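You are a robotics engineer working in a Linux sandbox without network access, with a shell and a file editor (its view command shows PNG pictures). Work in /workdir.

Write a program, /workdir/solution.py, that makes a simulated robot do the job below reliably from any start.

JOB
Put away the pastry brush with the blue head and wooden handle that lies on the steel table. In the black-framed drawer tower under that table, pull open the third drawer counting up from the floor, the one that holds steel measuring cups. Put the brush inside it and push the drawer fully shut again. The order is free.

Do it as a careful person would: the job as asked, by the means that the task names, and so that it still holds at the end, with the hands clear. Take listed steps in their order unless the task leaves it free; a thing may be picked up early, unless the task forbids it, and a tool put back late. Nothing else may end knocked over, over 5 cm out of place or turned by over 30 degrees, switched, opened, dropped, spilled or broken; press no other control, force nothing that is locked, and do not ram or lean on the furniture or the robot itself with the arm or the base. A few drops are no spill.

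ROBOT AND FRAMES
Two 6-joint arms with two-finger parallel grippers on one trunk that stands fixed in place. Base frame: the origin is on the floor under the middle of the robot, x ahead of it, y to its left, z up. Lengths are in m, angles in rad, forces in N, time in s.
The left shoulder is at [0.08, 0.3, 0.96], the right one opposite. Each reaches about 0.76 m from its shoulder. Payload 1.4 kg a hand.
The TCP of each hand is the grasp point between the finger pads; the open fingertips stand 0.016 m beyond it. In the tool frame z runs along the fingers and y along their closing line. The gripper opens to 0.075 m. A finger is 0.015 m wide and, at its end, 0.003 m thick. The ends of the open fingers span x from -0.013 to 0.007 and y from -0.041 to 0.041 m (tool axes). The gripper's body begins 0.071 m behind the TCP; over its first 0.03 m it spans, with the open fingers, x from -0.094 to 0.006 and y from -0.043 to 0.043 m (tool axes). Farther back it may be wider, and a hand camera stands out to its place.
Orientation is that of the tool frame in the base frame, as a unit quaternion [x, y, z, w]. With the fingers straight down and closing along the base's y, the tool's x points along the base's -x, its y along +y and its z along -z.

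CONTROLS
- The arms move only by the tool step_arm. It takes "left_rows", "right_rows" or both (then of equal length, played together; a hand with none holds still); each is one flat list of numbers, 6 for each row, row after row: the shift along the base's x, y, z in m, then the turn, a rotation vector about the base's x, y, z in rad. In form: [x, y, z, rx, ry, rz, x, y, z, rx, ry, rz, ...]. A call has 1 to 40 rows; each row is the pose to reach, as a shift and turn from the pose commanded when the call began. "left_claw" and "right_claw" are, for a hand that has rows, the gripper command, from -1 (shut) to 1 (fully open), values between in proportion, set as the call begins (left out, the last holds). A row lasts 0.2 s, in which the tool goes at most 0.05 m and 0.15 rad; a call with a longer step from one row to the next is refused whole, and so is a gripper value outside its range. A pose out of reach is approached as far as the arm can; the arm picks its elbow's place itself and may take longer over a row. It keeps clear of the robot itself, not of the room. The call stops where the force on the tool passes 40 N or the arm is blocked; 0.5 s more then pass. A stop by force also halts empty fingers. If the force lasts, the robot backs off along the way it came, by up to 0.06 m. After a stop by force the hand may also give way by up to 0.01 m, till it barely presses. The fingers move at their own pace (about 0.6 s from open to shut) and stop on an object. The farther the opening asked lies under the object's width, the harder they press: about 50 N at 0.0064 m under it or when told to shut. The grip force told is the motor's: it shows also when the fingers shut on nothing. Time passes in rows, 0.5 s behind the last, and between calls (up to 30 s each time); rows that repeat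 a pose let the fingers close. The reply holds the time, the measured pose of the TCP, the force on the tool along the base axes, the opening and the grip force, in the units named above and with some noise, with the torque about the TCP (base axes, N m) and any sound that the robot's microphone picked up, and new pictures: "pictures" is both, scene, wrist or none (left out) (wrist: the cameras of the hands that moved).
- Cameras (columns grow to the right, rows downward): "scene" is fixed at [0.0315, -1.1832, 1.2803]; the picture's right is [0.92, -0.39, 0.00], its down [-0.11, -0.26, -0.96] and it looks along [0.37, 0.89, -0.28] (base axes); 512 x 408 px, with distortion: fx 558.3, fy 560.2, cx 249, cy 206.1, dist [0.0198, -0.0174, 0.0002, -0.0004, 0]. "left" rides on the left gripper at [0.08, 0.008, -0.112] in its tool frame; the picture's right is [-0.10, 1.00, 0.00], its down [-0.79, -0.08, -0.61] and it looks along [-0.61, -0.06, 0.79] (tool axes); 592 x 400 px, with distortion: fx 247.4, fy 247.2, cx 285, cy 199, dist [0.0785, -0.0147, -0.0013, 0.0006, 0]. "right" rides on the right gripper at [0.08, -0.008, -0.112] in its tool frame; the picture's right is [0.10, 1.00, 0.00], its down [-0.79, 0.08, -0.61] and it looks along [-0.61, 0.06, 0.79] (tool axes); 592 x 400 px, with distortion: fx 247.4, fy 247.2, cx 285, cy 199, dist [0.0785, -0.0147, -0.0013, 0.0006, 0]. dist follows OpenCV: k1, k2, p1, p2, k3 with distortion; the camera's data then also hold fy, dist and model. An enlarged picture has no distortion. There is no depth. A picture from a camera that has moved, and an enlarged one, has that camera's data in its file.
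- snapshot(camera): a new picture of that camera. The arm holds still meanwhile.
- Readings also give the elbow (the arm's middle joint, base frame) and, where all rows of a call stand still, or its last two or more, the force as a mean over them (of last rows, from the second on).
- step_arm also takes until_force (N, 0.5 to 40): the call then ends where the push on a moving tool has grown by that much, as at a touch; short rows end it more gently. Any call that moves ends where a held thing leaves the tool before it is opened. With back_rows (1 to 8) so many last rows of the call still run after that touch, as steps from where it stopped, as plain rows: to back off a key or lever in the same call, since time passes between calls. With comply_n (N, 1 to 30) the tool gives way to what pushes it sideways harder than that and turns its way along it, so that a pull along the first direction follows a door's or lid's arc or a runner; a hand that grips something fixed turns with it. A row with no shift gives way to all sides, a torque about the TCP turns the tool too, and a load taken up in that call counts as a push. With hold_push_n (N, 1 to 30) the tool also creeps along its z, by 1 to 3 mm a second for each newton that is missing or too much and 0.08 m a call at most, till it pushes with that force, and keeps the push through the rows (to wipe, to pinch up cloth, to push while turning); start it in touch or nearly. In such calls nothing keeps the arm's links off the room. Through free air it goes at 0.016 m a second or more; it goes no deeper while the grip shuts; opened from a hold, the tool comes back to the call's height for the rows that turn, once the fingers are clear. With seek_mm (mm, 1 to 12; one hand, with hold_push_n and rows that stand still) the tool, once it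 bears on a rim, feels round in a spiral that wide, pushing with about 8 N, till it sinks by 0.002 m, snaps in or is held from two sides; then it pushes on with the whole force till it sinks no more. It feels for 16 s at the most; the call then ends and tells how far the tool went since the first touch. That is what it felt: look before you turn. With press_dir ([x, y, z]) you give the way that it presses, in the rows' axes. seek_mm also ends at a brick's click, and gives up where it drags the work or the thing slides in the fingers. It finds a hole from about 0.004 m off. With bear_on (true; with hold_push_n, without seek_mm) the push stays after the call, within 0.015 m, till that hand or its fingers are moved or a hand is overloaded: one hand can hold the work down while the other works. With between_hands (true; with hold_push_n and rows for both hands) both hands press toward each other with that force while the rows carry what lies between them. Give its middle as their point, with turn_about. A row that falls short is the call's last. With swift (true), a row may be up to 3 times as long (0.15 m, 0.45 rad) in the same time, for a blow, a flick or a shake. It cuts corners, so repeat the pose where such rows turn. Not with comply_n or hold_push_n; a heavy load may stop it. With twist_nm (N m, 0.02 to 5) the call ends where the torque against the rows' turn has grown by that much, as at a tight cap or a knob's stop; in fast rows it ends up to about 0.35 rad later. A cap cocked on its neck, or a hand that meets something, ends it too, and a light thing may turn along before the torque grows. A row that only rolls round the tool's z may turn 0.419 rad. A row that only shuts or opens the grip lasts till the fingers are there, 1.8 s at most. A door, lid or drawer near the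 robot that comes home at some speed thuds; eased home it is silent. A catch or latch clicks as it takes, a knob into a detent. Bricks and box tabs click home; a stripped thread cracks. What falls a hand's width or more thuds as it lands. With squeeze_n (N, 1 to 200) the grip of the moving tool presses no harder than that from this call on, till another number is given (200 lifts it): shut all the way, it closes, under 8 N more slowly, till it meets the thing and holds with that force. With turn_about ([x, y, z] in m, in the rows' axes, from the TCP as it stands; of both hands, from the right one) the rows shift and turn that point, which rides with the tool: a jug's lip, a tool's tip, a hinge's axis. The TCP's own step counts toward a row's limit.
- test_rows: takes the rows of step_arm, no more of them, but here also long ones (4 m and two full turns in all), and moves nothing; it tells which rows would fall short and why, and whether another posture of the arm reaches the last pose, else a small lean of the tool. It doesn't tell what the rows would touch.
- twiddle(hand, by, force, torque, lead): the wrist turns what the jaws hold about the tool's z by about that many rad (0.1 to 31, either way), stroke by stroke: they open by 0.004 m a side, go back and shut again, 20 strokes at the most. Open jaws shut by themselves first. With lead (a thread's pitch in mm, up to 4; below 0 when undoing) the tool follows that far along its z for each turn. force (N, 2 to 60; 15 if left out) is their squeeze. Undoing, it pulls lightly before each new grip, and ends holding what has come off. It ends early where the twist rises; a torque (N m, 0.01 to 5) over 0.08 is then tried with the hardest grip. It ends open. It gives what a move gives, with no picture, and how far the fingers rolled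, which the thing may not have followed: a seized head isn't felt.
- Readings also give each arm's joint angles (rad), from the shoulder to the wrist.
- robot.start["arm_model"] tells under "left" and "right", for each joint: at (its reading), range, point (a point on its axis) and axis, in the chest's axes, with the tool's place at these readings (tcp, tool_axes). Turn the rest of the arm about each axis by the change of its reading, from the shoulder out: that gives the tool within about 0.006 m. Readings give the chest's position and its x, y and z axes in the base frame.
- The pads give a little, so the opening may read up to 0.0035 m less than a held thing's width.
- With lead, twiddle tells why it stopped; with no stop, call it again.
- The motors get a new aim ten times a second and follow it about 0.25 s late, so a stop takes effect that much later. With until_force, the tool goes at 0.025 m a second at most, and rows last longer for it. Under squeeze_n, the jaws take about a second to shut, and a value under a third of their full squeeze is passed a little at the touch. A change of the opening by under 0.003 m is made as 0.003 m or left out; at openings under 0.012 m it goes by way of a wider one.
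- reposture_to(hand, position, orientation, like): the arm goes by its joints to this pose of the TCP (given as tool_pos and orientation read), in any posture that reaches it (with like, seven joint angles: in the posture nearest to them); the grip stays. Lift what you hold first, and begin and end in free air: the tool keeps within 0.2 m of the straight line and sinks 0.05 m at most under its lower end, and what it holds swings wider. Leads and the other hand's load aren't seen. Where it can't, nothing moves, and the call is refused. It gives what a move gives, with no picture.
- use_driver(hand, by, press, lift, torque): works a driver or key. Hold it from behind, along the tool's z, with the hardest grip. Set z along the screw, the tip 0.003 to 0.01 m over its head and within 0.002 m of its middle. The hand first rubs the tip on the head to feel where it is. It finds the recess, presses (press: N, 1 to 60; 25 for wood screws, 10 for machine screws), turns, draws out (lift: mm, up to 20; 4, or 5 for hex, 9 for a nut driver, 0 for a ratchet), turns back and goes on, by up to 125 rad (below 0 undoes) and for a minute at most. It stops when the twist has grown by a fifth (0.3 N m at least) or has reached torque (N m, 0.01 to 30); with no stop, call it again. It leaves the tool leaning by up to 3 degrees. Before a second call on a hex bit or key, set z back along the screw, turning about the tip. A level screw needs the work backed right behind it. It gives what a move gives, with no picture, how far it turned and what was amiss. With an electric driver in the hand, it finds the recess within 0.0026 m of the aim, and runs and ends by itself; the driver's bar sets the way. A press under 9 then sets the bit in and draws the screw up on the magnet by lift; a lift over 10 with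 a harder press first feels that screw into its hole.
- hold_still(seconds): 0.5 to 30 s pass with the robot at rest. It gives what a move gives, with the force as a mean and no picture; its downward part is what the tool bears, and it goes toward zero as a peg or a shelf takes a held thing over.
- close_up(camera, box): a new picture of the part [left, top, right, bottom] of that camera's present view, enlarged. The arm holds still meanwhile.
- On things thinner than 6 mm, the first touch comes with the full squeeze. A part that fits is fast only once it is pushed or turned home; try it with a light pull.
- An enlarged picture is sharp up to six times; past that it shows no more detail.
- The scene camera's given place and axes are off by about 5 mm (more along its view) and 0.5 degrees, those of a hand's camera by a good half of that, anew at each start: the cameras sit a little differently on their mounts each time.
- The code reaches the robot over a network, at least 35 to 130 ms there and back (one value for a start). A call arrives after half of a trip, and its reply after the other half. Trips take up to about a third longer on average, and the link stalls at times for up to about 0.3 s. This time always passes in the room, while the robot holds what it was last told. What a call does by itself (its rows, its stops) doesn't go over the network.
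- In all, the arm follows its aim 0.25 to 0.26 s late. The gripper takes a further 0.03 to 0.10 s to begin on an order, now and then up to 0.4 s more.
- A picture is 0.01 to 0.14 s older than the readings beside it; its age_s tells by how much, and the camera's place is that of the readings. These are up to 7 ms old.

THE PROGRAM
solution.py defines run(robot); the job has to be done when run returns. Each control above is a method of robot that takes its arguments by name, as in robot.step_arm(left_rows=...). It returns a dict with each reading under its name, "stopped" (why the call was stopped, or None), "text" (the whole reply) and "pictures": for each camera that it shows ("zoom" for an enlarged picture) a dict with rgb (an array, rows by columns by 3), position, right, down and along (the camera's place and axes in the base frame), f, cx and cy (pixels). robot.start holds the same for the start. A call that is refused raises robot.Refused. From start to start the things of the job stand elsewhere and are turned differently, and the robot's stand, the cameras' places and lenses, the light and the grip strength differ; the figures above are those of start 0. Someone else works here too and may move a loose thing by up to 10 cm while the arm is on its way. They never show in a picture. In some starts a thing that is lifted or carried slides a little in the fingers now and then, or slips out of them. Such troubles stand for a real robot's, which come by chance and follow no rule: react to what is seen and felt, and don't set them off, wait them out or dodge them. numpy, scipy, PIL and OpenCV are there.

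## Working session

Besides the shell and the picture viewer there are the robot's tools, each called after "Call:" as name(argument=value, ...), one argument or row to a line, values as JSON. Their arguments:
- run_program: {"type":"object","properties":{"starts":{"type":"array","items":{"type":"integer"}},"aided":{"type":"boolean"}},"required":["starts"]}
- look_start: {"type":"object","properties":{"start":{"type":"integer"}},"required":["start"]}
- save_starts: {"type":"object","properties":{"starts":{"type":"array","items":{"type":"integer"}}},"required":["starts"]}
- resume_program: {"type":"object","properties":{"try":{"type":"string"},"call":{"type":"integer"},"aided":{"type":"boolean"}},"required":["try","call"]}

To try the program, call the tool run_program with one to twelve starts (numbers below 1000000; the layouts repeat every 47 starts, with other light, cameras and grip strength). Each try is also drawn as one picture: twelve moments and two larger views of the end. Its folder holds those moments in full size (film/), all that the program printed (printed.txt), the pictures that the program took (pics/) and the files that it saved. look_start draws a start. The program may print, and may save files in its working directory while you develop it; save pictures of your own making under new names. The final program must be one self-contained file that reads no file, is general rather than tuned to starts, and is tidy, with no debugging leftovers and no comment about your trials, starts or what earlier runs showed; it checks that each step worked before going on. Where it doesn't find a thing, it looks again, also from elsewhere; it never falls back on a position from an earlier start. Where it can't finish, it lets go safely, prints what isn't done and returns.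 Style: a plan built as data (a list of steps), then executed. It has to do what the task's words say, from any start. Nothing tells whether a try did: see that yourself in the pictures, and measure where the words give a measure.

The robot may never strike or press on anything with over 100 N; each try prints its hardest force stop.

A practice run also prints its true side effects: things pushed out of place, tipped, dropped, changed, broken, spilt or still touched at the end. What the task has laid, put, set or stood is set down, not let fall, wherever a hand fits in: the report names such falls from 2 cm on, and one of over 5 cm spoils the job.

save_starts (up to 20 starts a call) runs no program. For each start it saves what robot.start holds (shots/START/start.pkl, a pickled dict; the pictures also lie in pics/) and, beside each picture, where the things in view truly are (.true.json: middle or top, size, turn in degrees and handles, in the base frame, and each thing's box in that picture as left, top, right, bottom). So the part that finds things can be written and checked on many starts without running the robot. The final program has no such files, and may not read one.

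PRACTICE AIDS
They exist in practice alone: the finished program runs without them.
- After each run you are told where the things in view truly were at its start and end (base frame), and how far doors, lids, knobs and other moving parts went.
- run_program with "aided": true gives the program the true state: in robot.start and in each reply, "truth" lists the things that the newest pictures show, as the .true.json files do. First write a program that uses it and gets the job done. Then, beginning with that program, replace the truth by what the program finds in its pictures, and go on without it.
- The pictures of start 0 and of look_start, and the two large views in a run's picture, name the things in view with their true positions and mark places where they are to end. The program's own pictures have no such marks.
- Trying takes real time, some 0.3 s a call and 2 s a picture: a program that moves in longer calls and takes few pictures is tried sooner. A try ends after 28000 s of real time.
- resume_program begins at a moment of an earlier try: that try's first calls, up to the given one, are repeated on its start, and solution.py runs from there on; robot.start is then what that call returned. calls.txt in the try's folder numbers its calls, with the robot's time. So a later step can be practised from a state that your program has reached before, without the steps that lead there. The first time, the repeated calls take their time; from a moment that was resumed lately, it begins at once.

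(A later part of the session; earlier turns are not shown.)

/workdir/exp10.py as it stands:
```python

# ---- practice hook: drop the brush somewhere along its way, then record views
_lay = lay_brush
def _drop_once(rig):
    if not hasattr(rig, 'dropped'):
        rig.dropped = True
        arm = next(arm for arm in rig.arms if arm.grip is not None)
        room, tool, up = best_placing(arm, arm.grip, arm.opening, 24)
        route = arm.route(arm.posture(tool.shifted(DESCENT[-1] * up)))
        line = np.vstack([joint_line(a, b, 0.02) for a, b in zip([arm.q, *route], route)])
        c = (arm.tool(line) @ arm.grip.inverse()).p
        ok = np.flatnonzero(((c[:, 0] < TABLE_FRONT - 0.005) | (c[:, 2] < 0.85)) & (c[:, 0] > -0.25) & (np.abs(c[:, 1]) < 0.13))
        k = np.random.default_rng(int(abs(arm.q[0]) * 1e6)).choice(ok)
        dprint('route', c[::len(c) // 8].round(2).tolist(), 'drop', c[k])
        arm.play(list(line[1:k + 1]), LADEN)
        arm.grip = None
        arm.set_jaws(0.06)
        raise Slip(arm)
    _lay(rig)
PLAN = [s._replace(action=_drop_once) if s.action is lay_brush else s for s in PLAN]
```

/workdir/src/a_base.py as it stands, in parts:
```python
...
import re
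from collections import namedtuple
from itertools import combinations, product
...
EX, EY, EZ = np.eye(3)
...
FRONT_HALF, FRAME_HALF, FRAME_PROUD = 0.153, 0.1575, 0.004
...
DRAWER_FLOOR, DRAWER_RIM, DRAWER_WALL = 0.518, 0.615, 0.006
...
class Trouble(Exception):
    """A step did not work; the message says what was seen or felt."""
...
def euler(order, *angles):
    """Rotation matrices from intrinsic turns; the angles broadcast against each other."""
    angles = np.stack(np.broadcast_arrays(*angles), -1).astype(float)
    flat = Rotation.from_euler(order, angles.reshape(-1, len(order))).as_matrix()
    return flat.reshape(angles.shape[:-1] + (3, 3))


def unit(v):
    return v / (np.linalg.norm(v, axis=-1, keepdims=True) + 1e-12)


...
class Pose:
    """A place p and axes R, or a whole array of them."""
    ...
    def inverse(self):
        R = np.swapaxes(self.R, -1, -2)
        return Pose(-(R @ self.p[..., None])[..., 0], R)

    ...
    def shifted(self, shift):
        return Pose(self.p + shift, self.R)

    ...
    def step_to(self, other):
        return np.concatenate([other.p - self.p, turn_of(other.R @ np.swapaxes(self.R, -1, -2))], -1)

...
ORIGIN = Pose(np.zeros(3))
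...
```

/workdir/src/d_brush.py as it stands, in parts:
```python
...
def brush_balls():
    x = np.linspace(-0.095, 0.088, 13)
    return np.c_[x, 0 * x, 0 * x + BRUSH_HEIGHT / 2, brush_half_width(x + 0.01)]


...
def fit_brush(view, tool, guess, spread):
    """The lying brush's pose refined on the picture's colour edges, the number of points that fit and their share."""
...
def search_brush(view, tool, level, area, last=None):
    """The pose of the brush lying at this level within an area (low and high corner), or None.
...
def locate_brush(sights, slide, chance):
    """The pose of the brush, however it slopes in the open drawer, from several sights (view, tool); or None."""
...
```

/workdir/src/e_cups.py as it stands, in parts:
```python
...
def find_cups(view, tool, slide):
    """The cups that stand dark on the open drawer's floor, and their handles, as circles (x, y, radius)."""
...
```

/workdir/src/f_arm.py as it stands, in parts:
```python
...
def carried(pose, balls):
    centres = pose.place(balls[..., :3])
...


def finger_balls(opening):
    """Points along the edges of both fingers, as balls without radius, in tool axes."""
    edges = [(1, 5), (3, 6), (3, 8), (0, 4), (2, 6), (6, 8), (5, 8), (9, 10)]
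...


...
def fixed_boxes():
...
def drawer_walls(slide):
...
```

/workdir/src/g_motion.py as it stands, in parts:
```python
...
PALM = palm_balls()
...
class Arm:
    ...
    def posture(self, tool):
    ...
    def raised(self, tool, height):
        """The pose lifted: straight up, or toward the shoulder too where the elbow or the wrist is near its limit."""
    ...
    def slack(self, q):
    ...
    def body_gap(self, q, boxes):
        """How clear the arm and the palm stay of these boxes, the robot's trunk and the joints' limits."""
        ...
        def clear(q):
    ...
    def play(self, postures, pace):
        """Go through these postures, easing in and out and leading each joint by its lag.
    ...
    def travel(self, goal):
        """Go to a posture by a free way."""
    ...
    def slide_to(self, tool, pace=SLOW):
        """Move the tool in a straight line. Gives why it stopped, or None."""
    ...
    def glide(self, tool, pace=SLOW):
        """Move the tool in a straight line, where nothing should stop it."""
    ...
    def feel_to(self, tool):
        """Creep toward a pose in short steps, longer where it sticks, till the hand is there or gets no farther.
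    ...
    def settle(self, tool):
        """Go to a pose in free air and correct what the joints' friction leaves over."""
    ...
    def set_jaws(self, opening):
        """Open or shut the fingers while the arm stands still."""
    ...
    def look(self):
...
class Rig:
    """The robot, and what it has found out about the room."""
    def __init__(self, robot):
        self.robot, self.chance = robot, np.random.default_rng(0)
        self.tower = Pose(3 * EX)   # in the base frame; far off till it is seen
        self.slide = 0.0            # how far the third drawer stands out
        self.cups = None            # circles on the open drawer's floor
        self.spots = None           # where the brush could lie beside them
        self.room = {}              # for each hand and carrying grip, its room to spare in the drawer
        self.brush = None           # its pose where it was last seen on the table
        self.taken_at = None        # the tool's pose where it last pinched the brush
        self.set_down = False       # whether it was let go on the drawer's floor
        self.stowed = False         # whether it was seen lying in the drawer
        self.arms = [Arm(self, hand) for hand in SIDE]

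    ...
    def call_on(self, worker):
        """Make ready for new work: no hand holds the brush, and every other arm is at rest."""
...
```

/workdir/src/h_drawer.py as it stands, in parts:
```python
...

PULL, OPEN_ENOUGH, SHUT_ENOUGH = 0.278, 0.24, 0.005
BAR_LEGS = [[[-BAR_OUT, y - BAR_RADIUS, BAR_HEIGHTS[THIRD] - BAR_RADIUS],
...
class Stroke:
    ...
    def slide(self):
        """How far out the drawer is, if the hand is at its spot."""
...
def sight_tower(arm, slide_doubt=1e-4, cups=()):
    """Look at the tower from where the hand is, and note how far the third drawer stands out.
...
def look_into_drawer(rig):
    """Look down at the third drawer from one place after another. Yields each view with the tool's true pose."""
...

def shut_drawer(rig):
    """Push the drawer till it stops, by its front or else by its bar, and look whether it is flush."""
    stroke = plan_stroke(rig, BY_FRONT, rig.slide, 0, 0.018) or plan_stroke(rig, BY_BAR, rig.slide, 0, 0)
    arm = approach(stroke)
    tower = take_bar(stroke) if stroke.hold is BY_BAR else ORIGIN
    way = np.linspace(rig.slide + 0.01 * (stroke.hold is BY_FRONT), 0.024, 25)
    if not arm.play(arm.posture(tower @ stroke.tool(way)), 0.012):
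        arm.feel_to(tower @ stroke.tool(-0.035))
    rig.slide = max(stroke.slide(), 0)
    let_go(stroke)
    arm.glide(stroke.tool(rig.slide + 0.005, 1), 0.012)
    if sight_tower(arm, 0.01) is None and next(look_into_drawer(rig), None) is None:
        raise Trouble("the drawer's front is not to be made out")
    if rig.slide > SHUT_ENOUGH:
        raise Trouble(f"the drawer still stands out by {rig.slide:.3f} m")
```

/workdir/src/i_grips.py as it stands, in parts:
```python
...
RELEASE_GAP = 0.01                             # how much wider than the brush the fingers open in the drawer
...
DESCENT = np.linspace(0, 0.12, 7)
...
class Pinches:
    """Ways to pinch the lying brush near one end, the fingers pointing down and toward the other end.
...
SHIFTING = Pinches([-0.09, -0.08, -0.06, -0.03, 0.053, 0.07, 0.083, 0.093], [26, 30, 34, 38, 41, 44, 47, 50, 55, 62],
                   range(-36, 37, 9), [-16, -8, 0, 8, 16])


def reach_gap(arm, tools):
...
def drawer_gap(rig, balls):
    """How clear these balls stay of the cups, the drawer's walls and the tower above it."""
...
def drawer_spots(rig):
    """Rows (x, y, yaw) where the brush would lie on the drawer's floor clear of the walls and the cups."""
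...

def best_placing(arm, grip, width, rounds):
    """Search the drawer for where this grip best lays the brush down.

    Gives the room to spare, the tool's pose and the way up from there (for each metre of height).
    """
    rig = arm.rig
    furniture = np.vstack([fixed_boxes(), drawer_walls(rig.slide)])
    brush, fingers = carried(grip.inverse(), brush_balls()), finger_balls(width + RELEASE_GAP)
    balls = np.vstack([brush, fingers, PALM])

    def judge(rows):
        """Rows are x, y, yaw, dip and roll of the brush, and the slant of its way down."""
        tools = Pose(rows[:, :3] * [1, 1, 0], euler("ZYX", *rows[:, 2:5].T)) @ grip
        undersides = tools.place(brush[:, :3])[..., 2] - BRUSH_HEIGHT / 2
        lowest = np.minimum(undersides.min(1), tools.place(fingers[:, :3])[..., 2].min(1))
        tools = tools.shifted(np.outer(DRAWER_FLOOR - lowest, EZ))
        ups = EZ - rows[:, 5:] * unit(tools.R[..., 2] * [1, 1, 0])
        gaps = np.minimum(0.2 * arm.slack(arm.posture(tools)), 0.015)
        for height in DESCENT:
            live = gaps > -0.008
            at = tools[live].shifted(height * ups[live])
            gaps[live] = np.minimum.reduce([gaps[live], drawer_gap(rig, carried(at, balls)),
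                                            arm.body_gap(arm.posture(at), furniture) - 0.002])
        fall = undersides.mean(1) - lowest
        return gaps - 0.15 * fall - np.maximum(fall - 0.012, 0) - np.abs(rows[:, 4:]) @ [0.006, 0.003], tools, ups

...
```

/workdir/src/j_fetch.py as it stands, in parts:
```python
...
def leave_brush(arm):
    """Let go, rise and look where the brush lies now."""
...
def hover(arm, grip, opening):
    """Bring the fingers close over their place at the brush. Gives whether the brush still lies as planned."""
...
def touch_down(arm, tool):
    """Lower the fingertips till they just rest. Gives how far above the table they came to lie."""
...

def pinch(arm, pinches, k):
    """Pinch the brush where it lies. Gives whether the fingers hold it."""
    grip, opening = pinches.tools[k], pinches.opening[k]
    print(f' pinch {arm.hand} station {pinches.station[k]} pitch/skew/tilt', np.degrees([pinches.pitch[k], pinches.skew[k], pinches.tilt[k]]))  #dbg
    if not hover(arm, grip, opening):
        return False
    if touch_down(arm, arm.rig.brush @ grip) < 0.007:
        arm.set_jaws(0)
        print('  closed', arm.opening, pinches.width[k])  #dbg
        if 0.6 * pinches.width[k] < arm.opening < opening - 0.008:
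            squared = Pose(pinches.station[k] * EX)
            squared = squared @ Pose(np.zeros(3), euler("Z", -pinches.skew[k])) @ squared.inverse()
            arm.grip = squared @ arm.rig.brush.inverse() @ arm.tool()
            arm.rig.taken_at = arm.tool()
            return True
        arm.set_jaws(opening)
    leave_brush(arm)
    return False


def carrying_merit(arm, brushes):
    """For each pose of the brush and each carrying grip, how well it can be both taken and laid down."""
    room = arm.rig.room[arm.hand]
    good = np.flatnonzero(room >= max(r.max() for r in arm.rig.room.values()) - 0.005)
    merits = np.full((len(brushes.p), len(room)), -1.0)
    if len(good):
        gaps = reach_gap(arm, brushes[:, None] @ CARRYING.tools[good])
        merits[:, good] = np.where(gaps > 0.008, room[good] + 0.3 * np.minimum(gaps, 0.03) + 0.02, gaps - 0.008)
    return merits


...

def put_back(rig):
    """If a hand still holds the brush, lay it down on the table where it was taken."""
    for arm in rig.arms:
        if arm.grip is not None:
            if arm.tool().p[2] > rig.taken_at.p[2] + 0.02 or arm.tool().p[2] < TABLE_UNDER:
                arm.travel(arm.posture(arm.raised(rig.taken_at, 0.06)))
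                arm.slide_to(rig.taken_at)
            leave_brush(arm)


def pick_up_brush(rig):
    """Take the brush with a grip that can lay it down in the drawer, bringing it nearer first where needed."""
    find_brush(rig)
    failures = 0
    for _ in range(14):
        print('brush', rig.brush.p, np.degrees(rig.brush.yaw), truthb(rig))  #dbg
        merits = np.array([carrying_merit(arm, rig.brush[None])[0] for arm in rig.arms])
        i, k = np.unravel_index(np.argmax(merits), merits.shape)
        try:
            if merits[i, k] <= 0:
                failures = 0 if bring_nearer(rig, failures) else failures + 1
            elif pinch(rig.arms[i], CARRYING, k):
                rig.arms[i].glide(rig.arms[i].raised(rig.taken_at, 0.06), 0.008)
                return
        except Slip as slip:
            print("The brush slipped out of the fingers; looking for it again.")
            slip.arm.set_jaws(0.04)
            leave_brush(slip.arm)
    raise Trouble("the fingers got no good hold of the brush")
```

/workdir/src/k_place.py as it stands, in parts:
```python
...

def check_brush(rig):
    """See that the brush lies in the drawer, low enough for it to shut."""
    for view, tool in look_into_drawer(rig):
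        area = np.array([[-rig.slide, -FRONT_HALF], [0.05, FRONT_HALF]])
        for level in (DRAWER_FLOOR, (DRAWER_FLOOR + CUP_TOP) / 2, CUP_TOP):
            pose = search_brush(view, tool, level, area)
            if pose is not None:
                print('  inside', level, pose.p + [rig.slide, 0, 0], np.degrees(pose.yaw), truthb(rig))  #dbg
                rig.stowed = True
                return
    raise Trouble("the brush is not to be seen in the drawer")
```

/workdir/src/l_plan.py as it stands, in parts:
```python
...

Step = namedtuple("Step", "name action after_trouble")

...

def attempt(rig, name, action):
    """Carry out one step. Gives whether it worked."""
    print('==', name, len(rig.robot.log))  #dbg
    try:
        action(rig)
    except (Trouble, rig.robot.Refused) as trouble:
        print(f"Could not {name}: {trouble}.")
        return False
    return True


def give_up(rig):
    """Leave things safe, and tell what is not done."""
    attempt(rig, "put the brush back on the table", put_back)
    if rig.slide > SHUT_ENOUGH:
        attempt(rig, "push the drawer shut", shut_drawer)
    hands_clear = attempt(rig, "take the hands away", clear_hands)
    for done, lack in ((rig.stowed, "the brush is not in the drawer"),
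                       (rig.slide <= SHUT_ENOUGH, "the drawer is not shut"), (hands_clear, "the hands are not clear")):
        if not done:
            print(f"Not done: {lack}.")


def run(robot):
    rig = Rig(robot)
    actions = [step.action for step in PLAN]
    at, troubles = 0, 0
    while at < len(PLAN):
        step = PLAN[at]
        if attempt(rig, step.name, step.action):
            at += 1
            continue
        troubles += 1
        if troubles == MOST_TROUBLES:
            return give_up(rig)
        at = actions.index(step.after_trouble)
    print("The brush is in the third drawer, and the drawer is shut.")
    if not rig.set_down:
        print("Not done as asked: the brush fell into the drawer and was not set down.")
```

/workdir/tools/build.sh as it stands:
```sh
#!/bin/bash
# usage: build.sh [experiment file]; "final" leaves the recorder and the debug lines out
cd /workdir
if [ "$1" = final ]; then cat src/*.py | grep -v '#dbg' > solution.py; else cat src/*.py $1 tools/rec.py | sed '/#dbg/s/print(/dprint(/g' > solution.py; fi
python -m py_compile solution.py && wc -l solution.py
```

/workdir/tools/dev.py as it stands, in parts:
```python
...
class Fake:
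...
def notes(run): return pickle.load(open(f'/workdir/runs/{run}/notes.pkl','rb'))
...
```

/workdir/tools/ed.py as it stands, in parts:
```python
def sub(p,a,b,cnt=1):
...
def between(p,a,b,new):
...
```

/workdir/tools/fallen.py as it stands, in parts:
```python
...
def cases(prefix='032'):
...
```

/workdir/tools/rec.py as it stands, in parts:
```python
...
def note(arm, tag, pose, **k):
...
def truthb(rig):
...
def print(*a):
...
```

```bash
cd /workdir; cat > tools/e1.py <<'EOF'
from ed import *
sub('a_base.py', "from collections import namedtuple", "from collections import Counter, namedtuple")
between('g_motion.py', "        self.taken_at = None ", "        self.arms = [Arm", '''        self.inside = None          # its pose where it was last seen in the drawer
        self.taken_at = None        # the tool's pose where it last pinched the brush
        self.lifted_to = None       # and the pose above that, in free air
        self.set_down = False       # whether the brush was let go on the drawer's floor
        self.blocked = False        # whether something keeps the drawer from shutting
''')
# grips
sub('i_grips.py', '''[-16, -8, 0, 8, 16])
''', '''[-16, -8, 0, 8, 16])
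RETAKING = Pinches([-0.085, -0.07, -0.05, -0.02, 0.02, 0.055, 0.078], range(38, 143, 6), [0], [-16, 0, 16])
''')
sub('i_grips.py', '''def best_placing(''', '''def descent_gaps(arm, tools, ups, balls):
    """How clear the arm and these balls on its tool stay on the way down to poses in the drawer."""
    furniture = np.vstack([fixed_boxes(), drawer_walls(arm.rig.slide)])
    gaps = np.minimum(0.2 * arm.slack(arm.posture(tools)), 0.015)
    for height in DESCENT:
        live = gaps > -0.008
        at = tools[live].shifted(height * ups[live])
        gaps[live] = np.minimum.reduce([gaps[live], drawer_gap(arm.rig, carried(at, balls)),
                                        arm.body_gap(arm.posture(at), furniture) - 0.002])
    return gaps


def best_placing(''')
sub('i_grips.py', "    furniture = np.vstack([fixed_boxes(), drawer_walls(rig.slide)])\n", "")
between('i_grips.py', "        gaps = np.minimum(0.2 * arm.slack(arm.posture(tools)), 0.015)\n        for height", "        return gaps - 0.15", '''        gaps, fall = descent_gaps(arm, tools, ups, balls), undersides.mean(1) - lowest
''')
# fetch
between('j_fetch.py', "def pinch(arm", "def carrying_merit", '''def close_on(arm, brush, pinches, k):
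    """Shut the fingers on the brush. Gives whether they hold it; if not, they open again."""
    arm.set_jaws(0)
    print('  closed', arm.opening, pinches.width[k])  #dbg
    if not 0.6 * pinches.width[k] < arm.opening < pinches.opening[k] - 0.008:
        arm.set_jaws(pinches.opening[k])
        return False
    middle = Pose(pinches.station[k] * EX)
    squared = middle @ Pose(np.zeros(3), euler("Z", -pinches.skew[k])) @ middle.inverse()
    arm.grip = squared @ brush.inverse() @ arm.tool()
    return True


def pinch(arm, pinches, k):
    """Pinch the brush where it lies on the table. Gives whether the fingers hold it."""
    rig, grip = arm.rig, pinches.tools[k]
    print(f' pinch {arm.hand} station {pinches.station[k]} pitch/skew/tilt', np.degrees([pinches.pitch[k], pinches.skew[k], pinches.tilt[k]]))  #dbg
    if not hover(arm, grip, pinches.opening[k]):
        return False
    if touch_down(arm, rig.brush @ grip) < 0.007 and close_on(arm, rig.brush, pinches, k):
        rig.taken_at, rig.lifted_to = arm.tool(), arm.raised(arm.tool(), 0.06)
        return True
    leave_brush(arm)
    return False


''')
between('j_fetch.py', "def put_back(rig)", "def pick_up_brush", '''def put_back(rig):
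    """If a hand still holds the brush, lay it down where it was taken."""
    for arm in rig.arms:
        if arm.grip is not None:
            if abs(arm.tool().p[2] - rig.taken_at.p[2]) > 0.02:
                arm.travel(arm.posture(rig.lifted_to))
                arm.slide_to(rig.taken_at)
            arm.grip = None
            arm.set_jaws(arm.opening + RELEASE_GAP)
            arm.slide_to(arm.tool().shifted(rig.lifted_to.p - rig.taken_at.p), 0.008)


''')
sub('j_fetch.py', "def pick_up_brush(rig):", "def take_from_table(rig):")
sub('j_fetch.py', "rig.arms[i].glide(rig.arms[i].raised(rig.taken_at, 0.06), 0.008)", "rig.arms[i].glide(rig.lifted_to, 0.008)")
open('/workdir/src/j_fetch.py','a').write('''

def plan_retake(rig):
    """The best pinch for the brush as it lies in the drawer: the arm, its number and the way up from there."""
    tools = rig.inside @ RETAKING.tools
    ups = EZ - 0.15 * unit(tools.R[..., 2] * [1, 1, 0])
    awkward = 0.004 * np.abs(RETAKING.pitch - 0.9) + 0.008 * np.abs(RETAKING.tilt)
    plans = []
    for arm in rig.arms:
        gaps = np.zeros(len(ups))
        for opening in set(RETAKING.opening):
            same = RETAKING.opening == opening
            gaps[same] = descent_gaps(arm, tools[same], ups[same], np.vstack([finger_balls(opening), PALM]))
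        for k in np.argsort(awkward - np.minimum(gaps, 0.01))[:16]:
            if gaps[k] > 0:
                room = best_placing(arm, RETAKING.tools[k], RETAKING.width[k], 6)[0]
                plans.append((min(gaps[k], room) - 0.5 * awkward[k], arm, k, ups[k]))
    merit, *plan = max(plans, key=lambda plan: plan[0], default=[-1])
    print(' retake', merit, len(plans), plan and (plan[0].hand, RETAKING.station[plan[1]], np.degrees([RETAKING.pitch[plan[1]], RETAKING.tilt[plan[1]]])))  #dbg
    if merit < -0.002:
        raise Trouble("there is no room for the fingers where it has fallen")
    return plan


def take_from_drawer(rig):
    """Take the brush up again from where it has fallen in the drawer."""
    arm, k, up = plan_retake(rig)
    grip = RETAKING.tools[k]
    rig.call_on(arm)
    arm.set_jaws(RETAKING.opening[k])
    arm.travel(arm.posture((rig.inside @ grip).shifted(DESCENT[-1] * up)))
    brush = (sight_tower(arm, cups=rig.cups) or ORIGIN) @ rig.inside
    try:
        for height in (0.08, 0.04):
            arm.settle((brush @ grip).shifted(height * up))
            pose, count, share = fit_brush(arm.look(), arm.tool(), brush, [0.004] * 3 + [0.02] * 3)
            note(arm, 'again', pose, count=count, share=share); print('  again', count, round(share, 2), brush.step_to(pose) * np.repeat([1000, 57.3], 3), pose.p, truthb(rig))  #dbg
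            if count > 14 and share > 0.5:
                brush = pose
        arm.glide((brush @ grip).shifted(-0.002 * up))
        print('  at', arm.tool().step_to(brush @ grip) * np.repeat([1000, 57.3], 3), arm.force, truthb(rig))  #dbg
        if not close_on(arm, brush, RETAKING, k):
            raise Trouble("the fingers missed it")
        rig.inside, rig.blocked = None, False
    finally:
        rig.taken_at, rig.lifted_to = arm.tool(), arm.tool().shifted(DESCENT[-1] * up)
        arm.slide_to(rig.lifted_to, 0.008)


def pick_up_brush(rig):
    if rig.inside is None:
        take_from_table(rig)
    else:
        take_from_drawer(rig)
''')
between('k_place.py', "def check_brush(rig)", None, '''def find_in_drawer(rig):
    """The brush's pose in the open drawer, or None. Only one that was set down may be taken to lie flat."""
    sights = []
    for view, tool in look_into_drawer(rig):
        area = np.array([[-rig.slide, -FRONT_HALF], [0.05, FRONT_HALF]])
        flat = search_brush(view, tool, DRAWER_FLOOR, area) if rig.set_down else None
        if flat is not None:
            return flat
        sights.append((view, tool))
    return locate_brush(sights, rig.slide, rig.chance) if len(sights) > 1 else None


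def check_brush(rig):
    """See that the brush lies in the drawer as it was set down, below the rim."""
    rig.inside = find_in_drawer(rig)
    print('  inside', rig.inside and (rig.inside.p, np.degrees(rig.inside.yaw)), truthb(rig))  #dbg
    rig.blocked = rig.inside is not None and carried(rig.inside, brush_balls())[:, 2].max() > DRAWER_RIM - 0.01
    rig.set_down &= rig.inside is not None and not rig.blocked
    if not rig.set_down:
        raise Trouble("it is not to be seen there" if rig.inside is None else "it lies there as it fell")
''')
# drawer
sub('h_drawer.py', "PULL, OPEN_ENOUGH, SHUT_ENOUGH = 0.278, 0.24, 0.005", "PULL, OPEN_ENOUGH, NEARLY_SHUT, SHUT_ENOUGH = 0.278, 0.24, 0.02, 0.005")
sub('h_drawer.py', '''def shut_drawer(rig):
    """Push the drawer till it stops, by its front or else by its bar, and look whether it is flush."""''', '''def push_drawer(rig):
    """Push the drawer till it stops, by its front or else by its bar, and look how far it then stands out."""''')
sub('h_drawer.py', '''    if not arm.play(arm.posture(tower @ stroke.tool(way)), 0.012):
        arm.feel_to(tower @ stroke.tool(-0.035))
    rig.slide = max(stroke.slide(), 0)
''', '''    if not arm.play(arm.posture(tower @ stroke.tool(way)), 0.012):
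        arm.feel_to(tower @ stroke.tool(-0.035))
    rig.slide = max(stroke.slide(), 0)
''')
sub('h_drawer.py', '''    if rig.slide > SHUT_ENOUGH:
        raise Trouble(f"the drawer still stands out by {rig.slide:.3f} m")
''', '''

def shut_drawer(rig):
    """Push the drawer shut. Only the last millimetres get a second push; a drawer that jams is not forced."""
    push_drawer(rig)
    if SHUT_ENOUGH < rig.slide < NEARLY_SHUT:
        push_drawer(rig)
    rig.blocked = rig.slide > SHUT_ENOUGH
    if rig.blocked:
        raise Trouble(f"it sticks {rig.slide:.3f} m out")
''')
between('l_plan.py', 'Step = namedtuple', "def attempt(", '''# A step that fails leads back to after_trouble, till it has had its tries. Those with_brush end once it is set down.
Step = namedtuple("Step", "name action tries after_trouble with_brush", defaults=[False])

PLAN = [
    Step("find the drawer tower", find_tower, 3, find_tower),
    Step("pull the third drawer open", open_drawer, 4, find_tower),
    Step("find room beside the measuring cups", inspect_drawer, 3, open_drawer),
    Step("pick up the brush", pick_up_brush, 4, check_brush, with_brush=True),
    Step("lay the brush in the drawer", lay_brush, 6, check_brush, with_brush=True),
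    Step("confirm that the brush is laid in the drawer", check_brush, 8, inspect_drawer),
    Step("push the drawer shut", shut_drawer, 3, open_drawer),
    Step("take the hands away", clear_hands, 3, clear_hands),
]


''')
between('l_plan.py', 'def give_up(rig)', None, '''def give_up(rig):
    """Leave things safe, and tell what is not done."""
    attempt(rig, "put the brush back", put_back)
    if rig.slide > SHUT_ENOUGH and not rig.blocked:
        attempt(rig, "push the drawer shut", shut_drawer)
    hands_clear = attempt(rig, "take the hands away", clear_hands)
    if not rig.set_down:
        print("Not done: the brush", "is not in the drawer." if rig.inside is None else "lies in the drawer as it fell.")
    if rig.slide > SHUT_ENOUGH:
        print("Not done: the drawer is not shut.")
    if not hands_clear:
        print("Not done: the hands are not clear.")


def run(robot):
    rig, troubles = Rig(robot), Counter()
    actions = [step.action for step in PLAN]
    at = 0
    while at < len(PLAN):
        step = PLAN[at]
        if (step.with_brush and rig.set_down) or attempt(rig, step.name, step.action):
            at += 1
            continue
        troubles[step] += 1
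        if troubles[step] == step.tries:
            return give_up(rig)
        at = actions.index(step.after_trouble)
    print("The brush is in the third drawer, and the drawer is shut.")
''')
EOF
cd tools; python e1.py; cat > t_retake.py <<'EOF'
from fallen import *
for r,L,N,views,b,tw in cases():
    rig=Rig(Fake(L[0][2])); rig.tower=Pose(*N[-1]['tower']); rig.slide=N[-1]['slide']
    for a in rig.arms:
        n=[n for n in notes(r) if n['hand']==a.hand][-1]; a.offsets,a.drift=n['off'],n['drift']
    found=[find_cups(v,t,rig.slide) for v,t in views]
    print(r,[len(c) for c in found],N[0]['cups'][::7,:2].ravel(),[np.array(c)[:,0,:2].ravel() for c in found if len(c)>1][:1])
    rig.cups=np.vstack(next((c for c in found if len(c)>1),[N[0]['cups']])); rig.spots=drawer_spots(rig)
    rig.inside=locate_brush(views,rig.slide,rig.chance); t0=time.time()
    try: plan_retake(rig)
    except Trouble as e: print('  ',e)
EOF
python t_retake.py
```

```text
032_start188 [2, 2, 2, 2] [-0.155  0.054 -0.134 -0.078] [array([-0.139, -0.077, -0.151,  0.052])]
  locate 4 57.4 [0.37 0.37 0.39 0.42] [ 0.069 -0.012  0.556] [ 56.43  -25.008   0.   ]
 retake 0.0038518043578434553 4 ('left', np.float64(0.078), array([80., 16.]))
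032_start189 [2, 2, 2] [-0.138 -0.076 -0.157  0.054] [array([-0.138, -0.077, -0.157,  0.053])]
  locate 3 38.9 [0.44 0.45 0.49] [0.053 0.022 0.599] [13.192 16.403  0.   ]
 retake 0.01243846159882323 32 ('right', np.float64(-0.085), array([62.,  0.]))
032_start190 [2, 2, 2] [-0.16   0.054 -0.14  -0.076] [array([-0.139, -0.076, -0.158,  0.056])]
  locate 3 7.8 [0.29 0.33 0.36] [ 0.118 -0.008  0.515] [ 4.003 -0.443  0.   ]
 retake 0.0034069819458251 12 ('left', np.float64(-0.07), array([74.,  0.]))
032_start196 [2, 2, 2] [-0.136 -0.076 -0.159  0.057] [array([-0.132, -0.077, -0.154,  0.054])]
  locate 3 56.7 [0.36 0.36 0.39] [0.054 0.018 0.6  ] [-171.551  -18.051    0.   ]
 retake 0.01119136391271952 32 ('left', np.float64(0.078), array([56., 16.]))
032_start198 [2, 2, 1] [-0.155  0.055 -0.135 -0.078] [array([-0.133, -0.076, -0.15 ,  0.056])]
  locate 3 35.2 [0.24 0.39 0.42] [0.102 0.075 0.576] [-138.79    -2.449    0.   ]
 retake 0.008732934147805033 32 ('right', np.float64(0.055), array([44., 16.]))
032_start199 [2, 2, 2, 1] [-0.136 -0.076 -0.157  0.057] [array([-0.154,  0.056, -0.135, -0.075])]
  locate 4 52.5 [0.38 0.39 0.4  0.41] [ 0.081 -0.093  0.588] [158.851 -16.24    0.   ]
 retake 0.008479348191107678 32 ('right', np.float64(0.055), array([50.,  0.]))
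032_start200 [2, 2, 2, 2] [-0.155  0.054 -0.133 -0.076] [array([-0.157,  0.054, -0.14 , -0.077])]
  locate 4 35.3 [0.16 0.24 0.37 0.41] [ 0.076 -0.127  0.574] [172.398 -35.858   0.   ]
 retake 0.009055177566616945 19 ('right', np.float64(0.078), array([ 44., -16.]))
032_start204 [2, 2, 2, 2] [-0.156  0.054 -0.138 -0.078] [array([-0.135, -0.076, -0.155,  0.053])]
  locate 4 17.2 [0.22 0.26 0.27 0.3 ] [ 0.135 -0.016  0.521] [-178.185   -1.473    0.   ]
 retake 0.004062408246423434 16 ('left', np.float64(0.078), array([62., 16.]))
032_start205 [2, 2, 2, 1] [-0.156  0.055 -0.135 -0.074] [array([-0.158,  0.056, -0.137, -0.077])]
  locate 4 10.1 [0.15 0.19 0.23 0.33] [ 0.101 -0.027  0.517] [ 4.402 -1.99  -0.   ]
 retake 0.0042716692595256055 12 ('right', np.float64(-0.05), array([74.,  0.]))
032_start206 [2, 2, 2, 2] [-0.143 -0.077 -0.162  0.056] [array([-0.162,  0.054, -0.145, -0.078])]
  locate 4 72.6 [0.35 0.4  0.43 0.44] [ 0.067 -0.058  0.595] [-163.952  -17.481    0.   ]
 retake 0.007011736689413982 32 ('right', np.float64(0.055), array([50., 16.]))
032_start210 [2, 0, 2, 1] [-0.153  0.056 -0.134 -0.077] [array([-0.155,  0.054, -0.134, -0.076])]
  locate 4 13.7 [0.22 0.28 0.35 0.37] [ 0.132 -0.015  0.516] [ 1.599 -2.007 -0.   ]
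 retake 0.0076250072396959355 22 ('left', np.float64(-0.07), array([68.,  0.]))
032_start214 [2, 2, 2, 2] [-0.158  0.055 -0.137 -0.075] [array([-0.136, -0.074, -0.157,  0.05 ])]
  locate 4 55.9 [0.4  0.41 0.41 0.43] [0.051 0.065 0.599] [ 9.853 18.24   0.   ]
 retake 0.01098346380346895 32 ('right', np.float64(-0.07), array([50.,  0.]))
```

```bash
cd /workdir; tools/build.sh exp10.py
```

```text
1855 solution.py
```

Call:
run_program(
  starts=[188,189,196,198,199,200,205,206,204,210,190,214],
  aided=true,
)

```text
start 188: the program ran to its end; ended at 377 s after 132 calls; force stops 0; side effects: chest brush was dropped, not set down; pastry brush was let fall 13 cm into its place; picture: runs/033_start188/film.png
truly, at the start (base frame, m): third tower drawer middle [0.8, 0.086, 0.541], slid to 0.0 (shut 0.0, open 0.27); pastry brush middle [0.577, -0.137, 0.906], turned 14.0 degrees; small tray middle [0.681, 0.435, 0.912], turned -93.0 degrees; mug middle [0.741, 0.376, 0.948], turned -90.0 degrees; glass jar middle [0.65, -0.38, 0.58], turned -90.0 degrees
truly, at the end (base frame, m): third tower drawer middle [0.8, 0.086, 0.541], slid to -0.0 (shut 0.0, open 0.27); small tray middle [0.681, 0.435, 0.912], turned -93.0 degrees; mug middle [0.741, 0.376, 0.948], turned -90.0 degrees
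truly, parts that move: third tower drawer slides from 0 (shut) to 270 (open) mm: 0 at the start, 0 to 265.7 on the way, -0 at the end; fourth tower drawer slides from 0 (shut) to 270 (open) mm: 0 at the start, 0 to 0 on the way, 0 at the end; top tower drawer slides from 0 (shut) to 270 (open) mm: 0 at the start, 0 to 0 on the way, 0 at the end; second tower drawer slides from 0 (shut) to 270 (open) mm: 0 at the start, 0 to 0 on the way, 0 at the end
Could not lay the brush in the drawer: the brush slipped out of the fingers.
Could not confirm that the brush is laid in the drawer: it lies there as it fell.
The brush is in the third drawer, and the drawer is shut.

start 189: the program ran to its end; ended at 342 s after 125 calls; force stops 0; side effects: none; picture: runs/033_start189/film.png
truly, at the start (base frame, m): third tower drawer middle [0.85, 0.036, 0.541], slid to 0.0 (shut 0.0, open 0.27); pastry brush middle [0.649, -0.201, 0.906], turned -23.0 degrees; small tray middle [0.68, 0.301, 0.912], turned -93.0 degrees; mug middle [0.74, 0.242, 0.948], turned -90.0 degrees
truly, at the end (base frame, m): third tower drawer middle [0.85, 0.036, 0.541], slid to -0.0 (shut 0.0, open 0.27); small tray middle [0.68, 0.301, 0.912], turned -93.0 degrees; mug middle [0.74, 0.242, 0.948], turned -90.0 degrees
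truly, parts that move: third tower drawer slides from 0 (shut) to 270 (open) mm: 0 at the start, 0 to 267.8 on the way, -0 at the end; top tower drawer slides from 0 (shut) to 270 (open) mm: 0 at the start, 0 to 0 on the way, 0 at the end; fourth tower drawer slides from 0 (shut) to 270 (open) mm: 0 at the start, 0 to 0 on the way, 0 at the end; second tower drawer slides from 0 (shut) to 270 (open) mm: 0 at the start, 0 to 0 on the way, 0 at the end
Could not lay the brush in the drawer: the brush slipped out of the fingers.
Could not confirm that the brush is laid in the drawer: it lies there as it fell.
The brush is in the third drawer, and the drawer is shut.

start 196: the program ran to its end; ended at 613 s after 208 calls; force stops 0; side effects: none; picture: runs/033_start196/film.png
truly, at the start (base frame, m): third tower drawer middle [0.85, 0.036, 0.541], slid to 0.0 (shut 0.0, open 0.27); pastry brush middle [0.677, -0.162, 0.906], turned -169.0 degrees; small tray middle [0.68, 0.315, 0.912], turned -93.0 degrees; mug middle [0.74, 0.256, 0.948], turned -90.0 degrees
truly, at the end (base frame, m): third tower drawer middle [0.85, 0.036, 0.541], slid to -0.0 (shut 0.0, open 0.27); small tray middle [0.68, 0.315, 0.912], turned -93.0 degrees; mug middle [0.74, 0.256, 0.948], turned -90.0 degrees
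truly, parts that move: third tower drawer slides from 0 (shut) to 270 (open) mm: 0 at the start, 0 to 261.7 on the way, -0 at the end; top tower drawer slides from 0 (shut) to 270 (open) mm: 0 at the start, 0 to 0 on the way, 0 at the end; fourth tower drawer slides from 0 (shut) to 270 (open) mm: 0 at the start, 0 to 0 on the way, 0 at the end; second tower drawer slides from 0 (shut) to 270 (open) mm: 0 at the start, 0 to 0 on the way, 0 at the end
Could not lay the brush in the drawer: the brush slipped out of the fingers.
Could not confirm that the brush is laid in the drawer: it lies there as it fell.
Could not pick up the brush: the fingers missed it.
Could not confirm that the brush is laid in the drawer: it lies there as it fell.
Could not pick up the brush: the fingers missed it.
Could not confirm that the brush is laid in the drawer: it lies there as it fell.
Could not pick up the brush: the fingers missed it.
Could not confirm that the brush is laid in the drawer: it lies there as it fell.
The brush is in the third drawer, and the drawer is shut.

start 198: the program ran to its end; ended at 368 s after 136 calls; force stops 0; side effects: chest brush was dropped, not set down; pastry brush was let fall 8 cm into its place; picture: runs/033_start198/film.png
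truly, at the start (base frame, m): third tower drawer middle [0.85, 0.036, 0.541], slid to 0.0 (shut 0.0, open 0.27); pastry brush middle [0.668, -0.154, 0.906], turned 29.0 degrees; small tray middle [0.759, 0.385, 0.912], turned -93.0 degrees; mug middle [0.819, 0.326, 0.948], turned -90.0 degrees
truly, at the end (base frame, m): third tower drawer middle [0.85, 0.036, 0.541], slid to -0.0 (shut 0.0, open 0.27); small tray middle [0.759, 0.385, 0.912], turned -93.0 degrees
truly, parts that move: third tower drawer slides from 0 (shut) to 270 (open) mm: 0 at the start, 0 to 265.6 on the way, -0 at the end; top tower drawer slides from 0 (shut) to 270 (open) mm: 0 at the start, 0 to 0 on the way, 0 at the end; fourth tower drawer slides from 0 (shut) to 270 (open) mm: 0 at the start, 0 to 0 on the way, 0 at the end; second tower drawer slides from 0 (shut) to 270 (open) mm: 0 at the start, 0 to 0 on the way, 0 at the end
Could not lay the brush in the drawer: the brush slipped out of the fingers.
Could not confirm that the brush is laid in the drawer: it lies there as it fell.
The brush is in the third drawer, and the drawer is shut.

start 199: the program ran to its end; ended at 509 s after 186 calls; force stops 0; side effects: none; picture: runs/033_start199/film.png
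truly, at the start (base frame, m): third tower drawer middle [0.8, 0.036, 0.541], slid to 0.0 (shut 0.0, open 0.27); pastry brush middle [0.588, -0.089, 0.906], turned 133.0 degrees; small tray middle [0.79, 0.385, 0.912], turned -93.0 degrees; glass jar middle [0.65, -0.43, 0.58], turned -90.0 degrees
truly, at the end (base frame, m): third tower drawer middle [0.8, 0.036, 0.541], slid to -0.0 (shut 0.0, open 0.27)
truly, parts that move: third tower drawer slides from 0 (shut) to 270 (open) mm: 0 at the start, 0 to 270 on the way, -0 at the end; fourth tower drawer slides from 0 (shut) to 270 (open) mm: 0 at the start, 0 to 0 on the way, 0 at the end; top tower drawer slides from 0 (shut) to 270 (open) mm: 0 at the start, 0 to 0 on the way, 0 at the end; second tower drawer slides from 0 (shut) to 270 (open) mm: 0 at the start, 0 to 0 on the way, 0 at the end
Could not lay the brush in the drawer: the brush slipped out of the fingers.
Could not confirm that the brush is laid in the drawer: it lies there as it fell.
Could not pick up the brush: the fingers missed it.
Could not confirm that the brush is laid in the drawer: it lies there as it fell.
The brush is in the third drawer, and the drawer is shut.

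start 200: the program ran to its end; ended at 349 s after 119 calls; force stops 0; side effects: chest brush was dropped, not set down; pastry brush was let fall 6 cm into its place; picture: runs/033_start200/film.png
truly, at the start (base frame, m): third tower drawer middle [0.8, 0.136, 0.541], slid to 0.0 (shut 0.0, open 0.27); pastry brush middle [0.652, 0.09, 0.906], turned 180.0 degrees; small tray middle [0.684, 0.485, 0.912], turned -93.0 degrees; mug middle [0.744, 0.426, 0.948], turned -90.0 degrees; glass jar middle [0.65, -0.33, 0.58], turned -90.0 degrees
truly, at the end (base frame, m): third tower drawer middle [0.8, 0.136, 0.541], slid to -0.0 (shut 0.0, open 0.27); small tray middle [0.684, 0.485, 0.912], turned -93.0 degrees; mug middle [0.744, 0.426, 0.948], turned -90.0 degrees
truly, parts that move: third tower drawer slides from 0 (shut) to 270 (open) mm: 0 at the start, 0 to 267.4 on the way, -0 at the end; fourth tower drawer slides from 0 (shut) to 270 (open) mm: 0 at the start, 0 to 0 on the way, 0 at the end; top tower drawer slides from 0 (shut) to 270 (open) mm: 0 at the start, 0 to 0 on the way, 0 at the end; second tower drawer slides from 0 (shut) to 270 (open) mm: 0 at the start, 0 to 0 on the way, 0 at the end
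Could not lay the brush in the drawer: the brush slipped out of the fingers.
Could not confirm that the brush is laid in the drawer: it lies there as it fell.
The brush is in the third drawer, and the drawer is shut.

start 205: the program ran to its end; ended at 328 s after 112 calls; force stops 0; side effects: chest brush was dropped, not set down; pastry brush was let fall 13 cm into its place; picture: runs/033_start205/film.png
truly, at the start (base frame, m): third tower drawer middle [0.85, 0.036, 0.541], slid to 0.0 (shut 0.0, open 0.27); pastry brush middle [0.609, -0.191, 0.906], turned -9.0 degrees; small tray middle [0.68, 0.331, 0.912], turned -93.0 degrees; mug middle [0.74, 0.272, 0.948], turned -90.0 degrees
truly, at the end (base frame, m): third tower drawer middle [0.85, 0.036, 0.541], slid to -0.0 (shut 0.0, open 0.27); small tray middle [0.68, 0.331, 0.912], turned -93.0 degrees; mug middle [0.74, 0.272, 0.948], turned -90.0 degrees
truly, parts that move: third tower drawer slides from 0 (shut) to 270 (open) mm: 0 at the start, 0 to 268.2 on the way, -0 at the end; top tower drawer slides from 0 (shut) to 270 (open) mm: 0 at the start, 0 to 0 on the way, 0 at the end; fourth tower drawer slides from 0 (shut) to 270 (open) mm: 0 at the start, 0 to 0 on the way, 0 at the end; second tower drawer slides from 0 (shut) to 270 (open) mm: 0 at the start, 0 to 0 on the way, 0 at the end
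Could not lay the brush in the drawer: the brush slipped out of the fingers.
Could not confirm that the brush is laid in the drawer: it lies there as it fell.
The brush is in the third drawer, and the drawer is shut.

start 206: the program ran to its end; ended at 530 s after 178 calls; force stops 0; side effects: none; picture: runs/033_start206/film.png
truly, at the start (base frame, m): third tower drawer middle [0.8, 0.086, 0.541], slid to 0.0 (shut 0.0, open 0.27); pastry brush middle [0.567, -0.106, 0.906], turned -174.0 degrees; small tray middle [0.63, 0.354, 0.912], turned -93.0 degrees; mug middle [0.69, 0.295, 0.948], turned -90.0 degrees; glass jar middle [0.65, -0.38, 0.58], turned -90.0 degrees
truly, at the end (base frame, m): third tower drawer middle [0.8, 0.086, 0.541], slid to -0.0 (shut 0.0, open 0.27); pastry brush middle [0.755, 0.074, 0.524], turned 180.0 degrees; small tray middle [0.63, 0.354, 0.912], turned -93.0 degrees; mug middle [0.69, 0.295, 0.948], turned -90.0 degrees
truly, parts that move: third tower drawer slides from 0 (shut) to 270 (open) mm: 0 at the start, 0 to 267.7 on the way, -0 at the end; fourth tower drawer slides from 0 (shut) to 270 (open) mm: 0 at the start, 0 to 0 on the way, 0 at the end; top tower drawer slides from 0 (shut) to 270 (open) mm: 0 at the start, 0 to 0 on the way, 0 at the end; second tower drawer slides from 0 (shut) to 270 (open) mm: 0 at the start, 0 to 0 on the way, 0 at the end
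Could not lay the brush in the drawer: the brush slipped out of the fingers.
Could not confirm that the brush is laid in the drawer: it lies there as it fell.
Could not pick up the brush: the fingers missed it.
Could not confirm that the brush is laid in the drawer: it lies there as it fell.
Could not pick up the brush: the fingers missed it.
Could not confirm that the brush is laid in the drawer: it lies there as it fell.
The brush is in the third drawer, and the drawer is shut.

start 204: the program ran to its end; ended at 344 s after 125 calls; force stops 0; side effects: none; picture: runs/033_start204/film.png
truly, at the start (base frame, m): third tower drawer middle [0.85, 0.036, 0.541], slid to 0.0 (shut 0.0, open 0.27); pastry brush middle [0.673, -0.189, 0.906], turned 164.0 degrees; small tray middle [0.68, 0.293, 0.912], turned -93.0 degrees; mug middle [0.74, 0.234, 0.948], turned -90.0 degrees
truly, at the end (base frame, m): third tower drawer middle [0.85, 0.036, 0.541], slid to -0.0 (shut 0.0, open 0.27); small tray middle [0.68, 0.293, 0.912], turned -93.0 degrees; mug middle [0.74, 0.234, 0.948], turned -90.0 degrees
truly, parts that move: third tower drawer slides from 0 (shut) to 270 (open) mm: 0 at the start, 0 to 267.4 on the way, -0 at the end; top tower drawer slides from 0 (shut) to 270 (open) mm: 0 at the start, 0 to 0 on the way, 0 at the end; fourth tower drawer slides from 0 (shut) to 270 (open) mm: 0 at the start, 0 to 0 on the way, 0 at the end; second tower drawer slides from 0 (shut) to 270 (open) mm: 0 at the start, 0 to 0 on the way, 0 at the end
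Could not lay the brush in the drawer: the brush slipped out of the fingers.
Could not confirm that the brush is laid in the drawer: it lies there as it fell.
The brush is in the third drawer, and the drawer is shut.

start 210: the program ran to its end; ended at 585 s after 201 calls; force stops 0; side effects: chest brush was dropped, not set down; pastry brush was let fall 13 cm into its place; picture: runs/033_start210/film.png
truly, at the start (base frame, m): third tower drawer middle [0.85, 0.086, 0.541], slid to 0.0 (shut 0.0, open 0.27); pastry brush middle [0.694, -0.118, 0.906], turned -27.0 degrees; small tray middle [0.68, 0.357, 0.912], turned -93.0 degrees; mug middle [0.74, 0.298, 0.948], turned -90.0 degrees; glass jar middle [0.7, -0.38, 0.58], turned -90.0 degrees
truly, at the end (base frame, m): third tower drawer middle [0.585, 0.086, 0.541], slid to 0.2651 (shut 0.0, open 0.27); pastry brush middle [0.465, 0.038, 0.588], turned 23.0 degrees; inside of the third tower drawer top [0.589, 0.086, 0.518], turned -90.0 degrees; small tray middle [0.68, 0.357, 0.912], turned -93.0 degrees; mug middle [0.74, 0.298, 0.948], turned -90.0 degrees
truly, parts that move: third tower drawer slides from 0 (shut) to 270 (open) mm: 0 at the start, 0 to 266.2 on the way, 265.1 at the end; top tower drawer slides from 0 (shut) to 270 (open) mm: 0 at the start, 0 to 0 on the way, 0 at the end; fourth tower drawer slides from 0 (shut) to 270 (open) mm: 0 at the start, 0 to 0 on the way, 0 at the end; second tower drawer slides from 0 (shut) to 270 (open) mm: 0 at the start, 0 to 0 on the way, 0 at the end
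Could not lay the brush in the drawer: the brush slipped out of the fingers.
Could not confirm that the brush is laid in the drawer: it lies there as it fell.
Could not pick up the brush: the fingers missed it.
Could not confirm that the brush is laid in the drawer: it lies there as it fell.
Could not pick up the brush: the fingers missed it.
Could not confirm that the brush is laid in the drawer: it lies there as it fell.
Could not pick up the brush: the fingers missed it.
Could not confirm that the brush is laid in the drawer: it lies there as it fell.
Could not pick up the brush: the fingers missed it.
Not done: the brush lies in the drawer as it fell.
Not done: the drawer is not shut.

start 190: the program ran to its end; ended at 615 s after 224 calls; force stops 0; side effects: chest brush was dropped, not set down; pastry brush was let fall 13 cm into its place; picture: runs/033_start190/film.png
truly, at the start (base frame, m): third tower drawer middle [0.8, -0.014, 0.541], slid to 0.0 (shut 0.0, open 0.27); pastry brush middle [0.699, -0.191, 0.906], turned 15.0 degrees; small tray middle [0.73, 0.335, 0.912], turned -93.0 degrees; mug middle [0.79, 0.276, 0.948], turned -90.0 degrees; glass jar middle [0.65, -0.48, 0.58], turned -90.0 degrees
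truly, at the end (base frame, m): third tower drawer middle [0.8, -0.014, 0.541], slid to -0.0 (shut 0.0, open 0.27); pastry brush middle [0.755, -0.004, 0.524], turned -4.0 degrees; small tray middle [0.73, 0.335, 0.912], turned -93.0 degrees
truly, parts that move: third tower drawer slides from 0 (shut) to 270 (open) mm: 0 at the start, 0 to 266.8 on the way, -0 at the end; fourth tower drawer slides from 0 (shut) to 270 (open) mm: 0 at the start, 0 to 0 on the way, 0 at the end; top tower drawer slides from 0 (shut) to 270 (open) mm: 0 at the start, 0 to 0 on the way, 0 at the end; second tower drawer slides from 0 (shut) to 270 (open) mm: 0 at the start, 0 to 0 on the way, 0 at the end
The brush slipped out of the fingers; looking for it again.
Could not lay the brush in the drawer: the brush slipped out of the fingers.
Could not confirm that the brush is laid in the drawer: it lies there as it fell.
Could not pick up the brush: the fingers missed it.
Could not confirm that the brush is laid in the drawer: it lies there as it fell.
Could not pick up the brush: the fingers missed it.
Could not confirm that the brush is laid in the drawer: it lies there as it fell.
Could not pick up the brush: the fingers missed it.
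Could not confirm that the brush is laid in the drawer: it lies there as it fell.
Could not pick up the brush: the fingers missed it.
Not done: the brush lies in the drawer as it fell.

start 214: the program ran to its end; ended at 703 s after 246 calls; force stops 0; side effects: chest brush was dropped, not set down; pastry brush was let fall 37 cm into its place; picture: runs/033_start214/film.png
truly, at the start (base frame, m): third tower drawer middle [0.85, -0.064, 0.541], slid to 0.0 (shut 0.0, open 0.27); pastry brush middle [0.65, -0.181, 0.906], turned -51.0 degrees; small tray middle [0.68, 0.211, 0.912], turned -93.0 degrees; mug middle [0.74, 0.152, 0.948], turned -90.0 degrees
truly, at the end (base frame, m): third tower drawer middle [0.842, -0.064, 0.541], slid to 0.0082 (shut 0.0, open 0.27); pastry brush middle [0.674, -0.002, 0.608], turned 15.0 degrees; small tray middle [0.68, 0.211, 0.912], turned -93.0 degrees; mug middle [0.74, 0.152, 0.948], turned -90.0 degrees
truly, parts that move: third tower drawer slides from 0 (shut) to 270 (open) mm: 0 at the start, 0 to 270 on the way, 8.2 at the end; fourth tower drawer slides from 0 (shut) to 270 (open) mm: 0 at the start, 0 to 0 on the way, 0 at the end; top tower drawer slides from 0 (shut) to 270 (open) mm: 0 at the start, 0 to 0 on the way, 0 at the end; second tower drawer slides from 0 (shut) to 270 (open) mm: 0 at the start, 0 to 0 on the way, 0 at the end
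Could not lay the brush in the drawer: the brush slipped out of the fingers.
Could not confirm that the brush is laid in the drawer: it is not to be seen there.
Could not pick up the brush: the brush is not to be seen on the table.
Could not confirm that the brush is laid in the drawer: it is not to be seen there.
Could not pick up the brush: the brush is not to be seen on the table.
Could not confirm that the brush is laid in the drawer: it is not to be seen there.
Could not pick up the brush: the brush is not to be seen on the table.
Could not confirm that the brush is laid in the drawer: it is not to be seen there.
Could not pick up the brush: the brush is not to be seen on the table.
Could not push the drawer shut: it sticks 0.009 m out.
Not done: the brush is not in the drawer.
Not done: the drawer is not shut.
```

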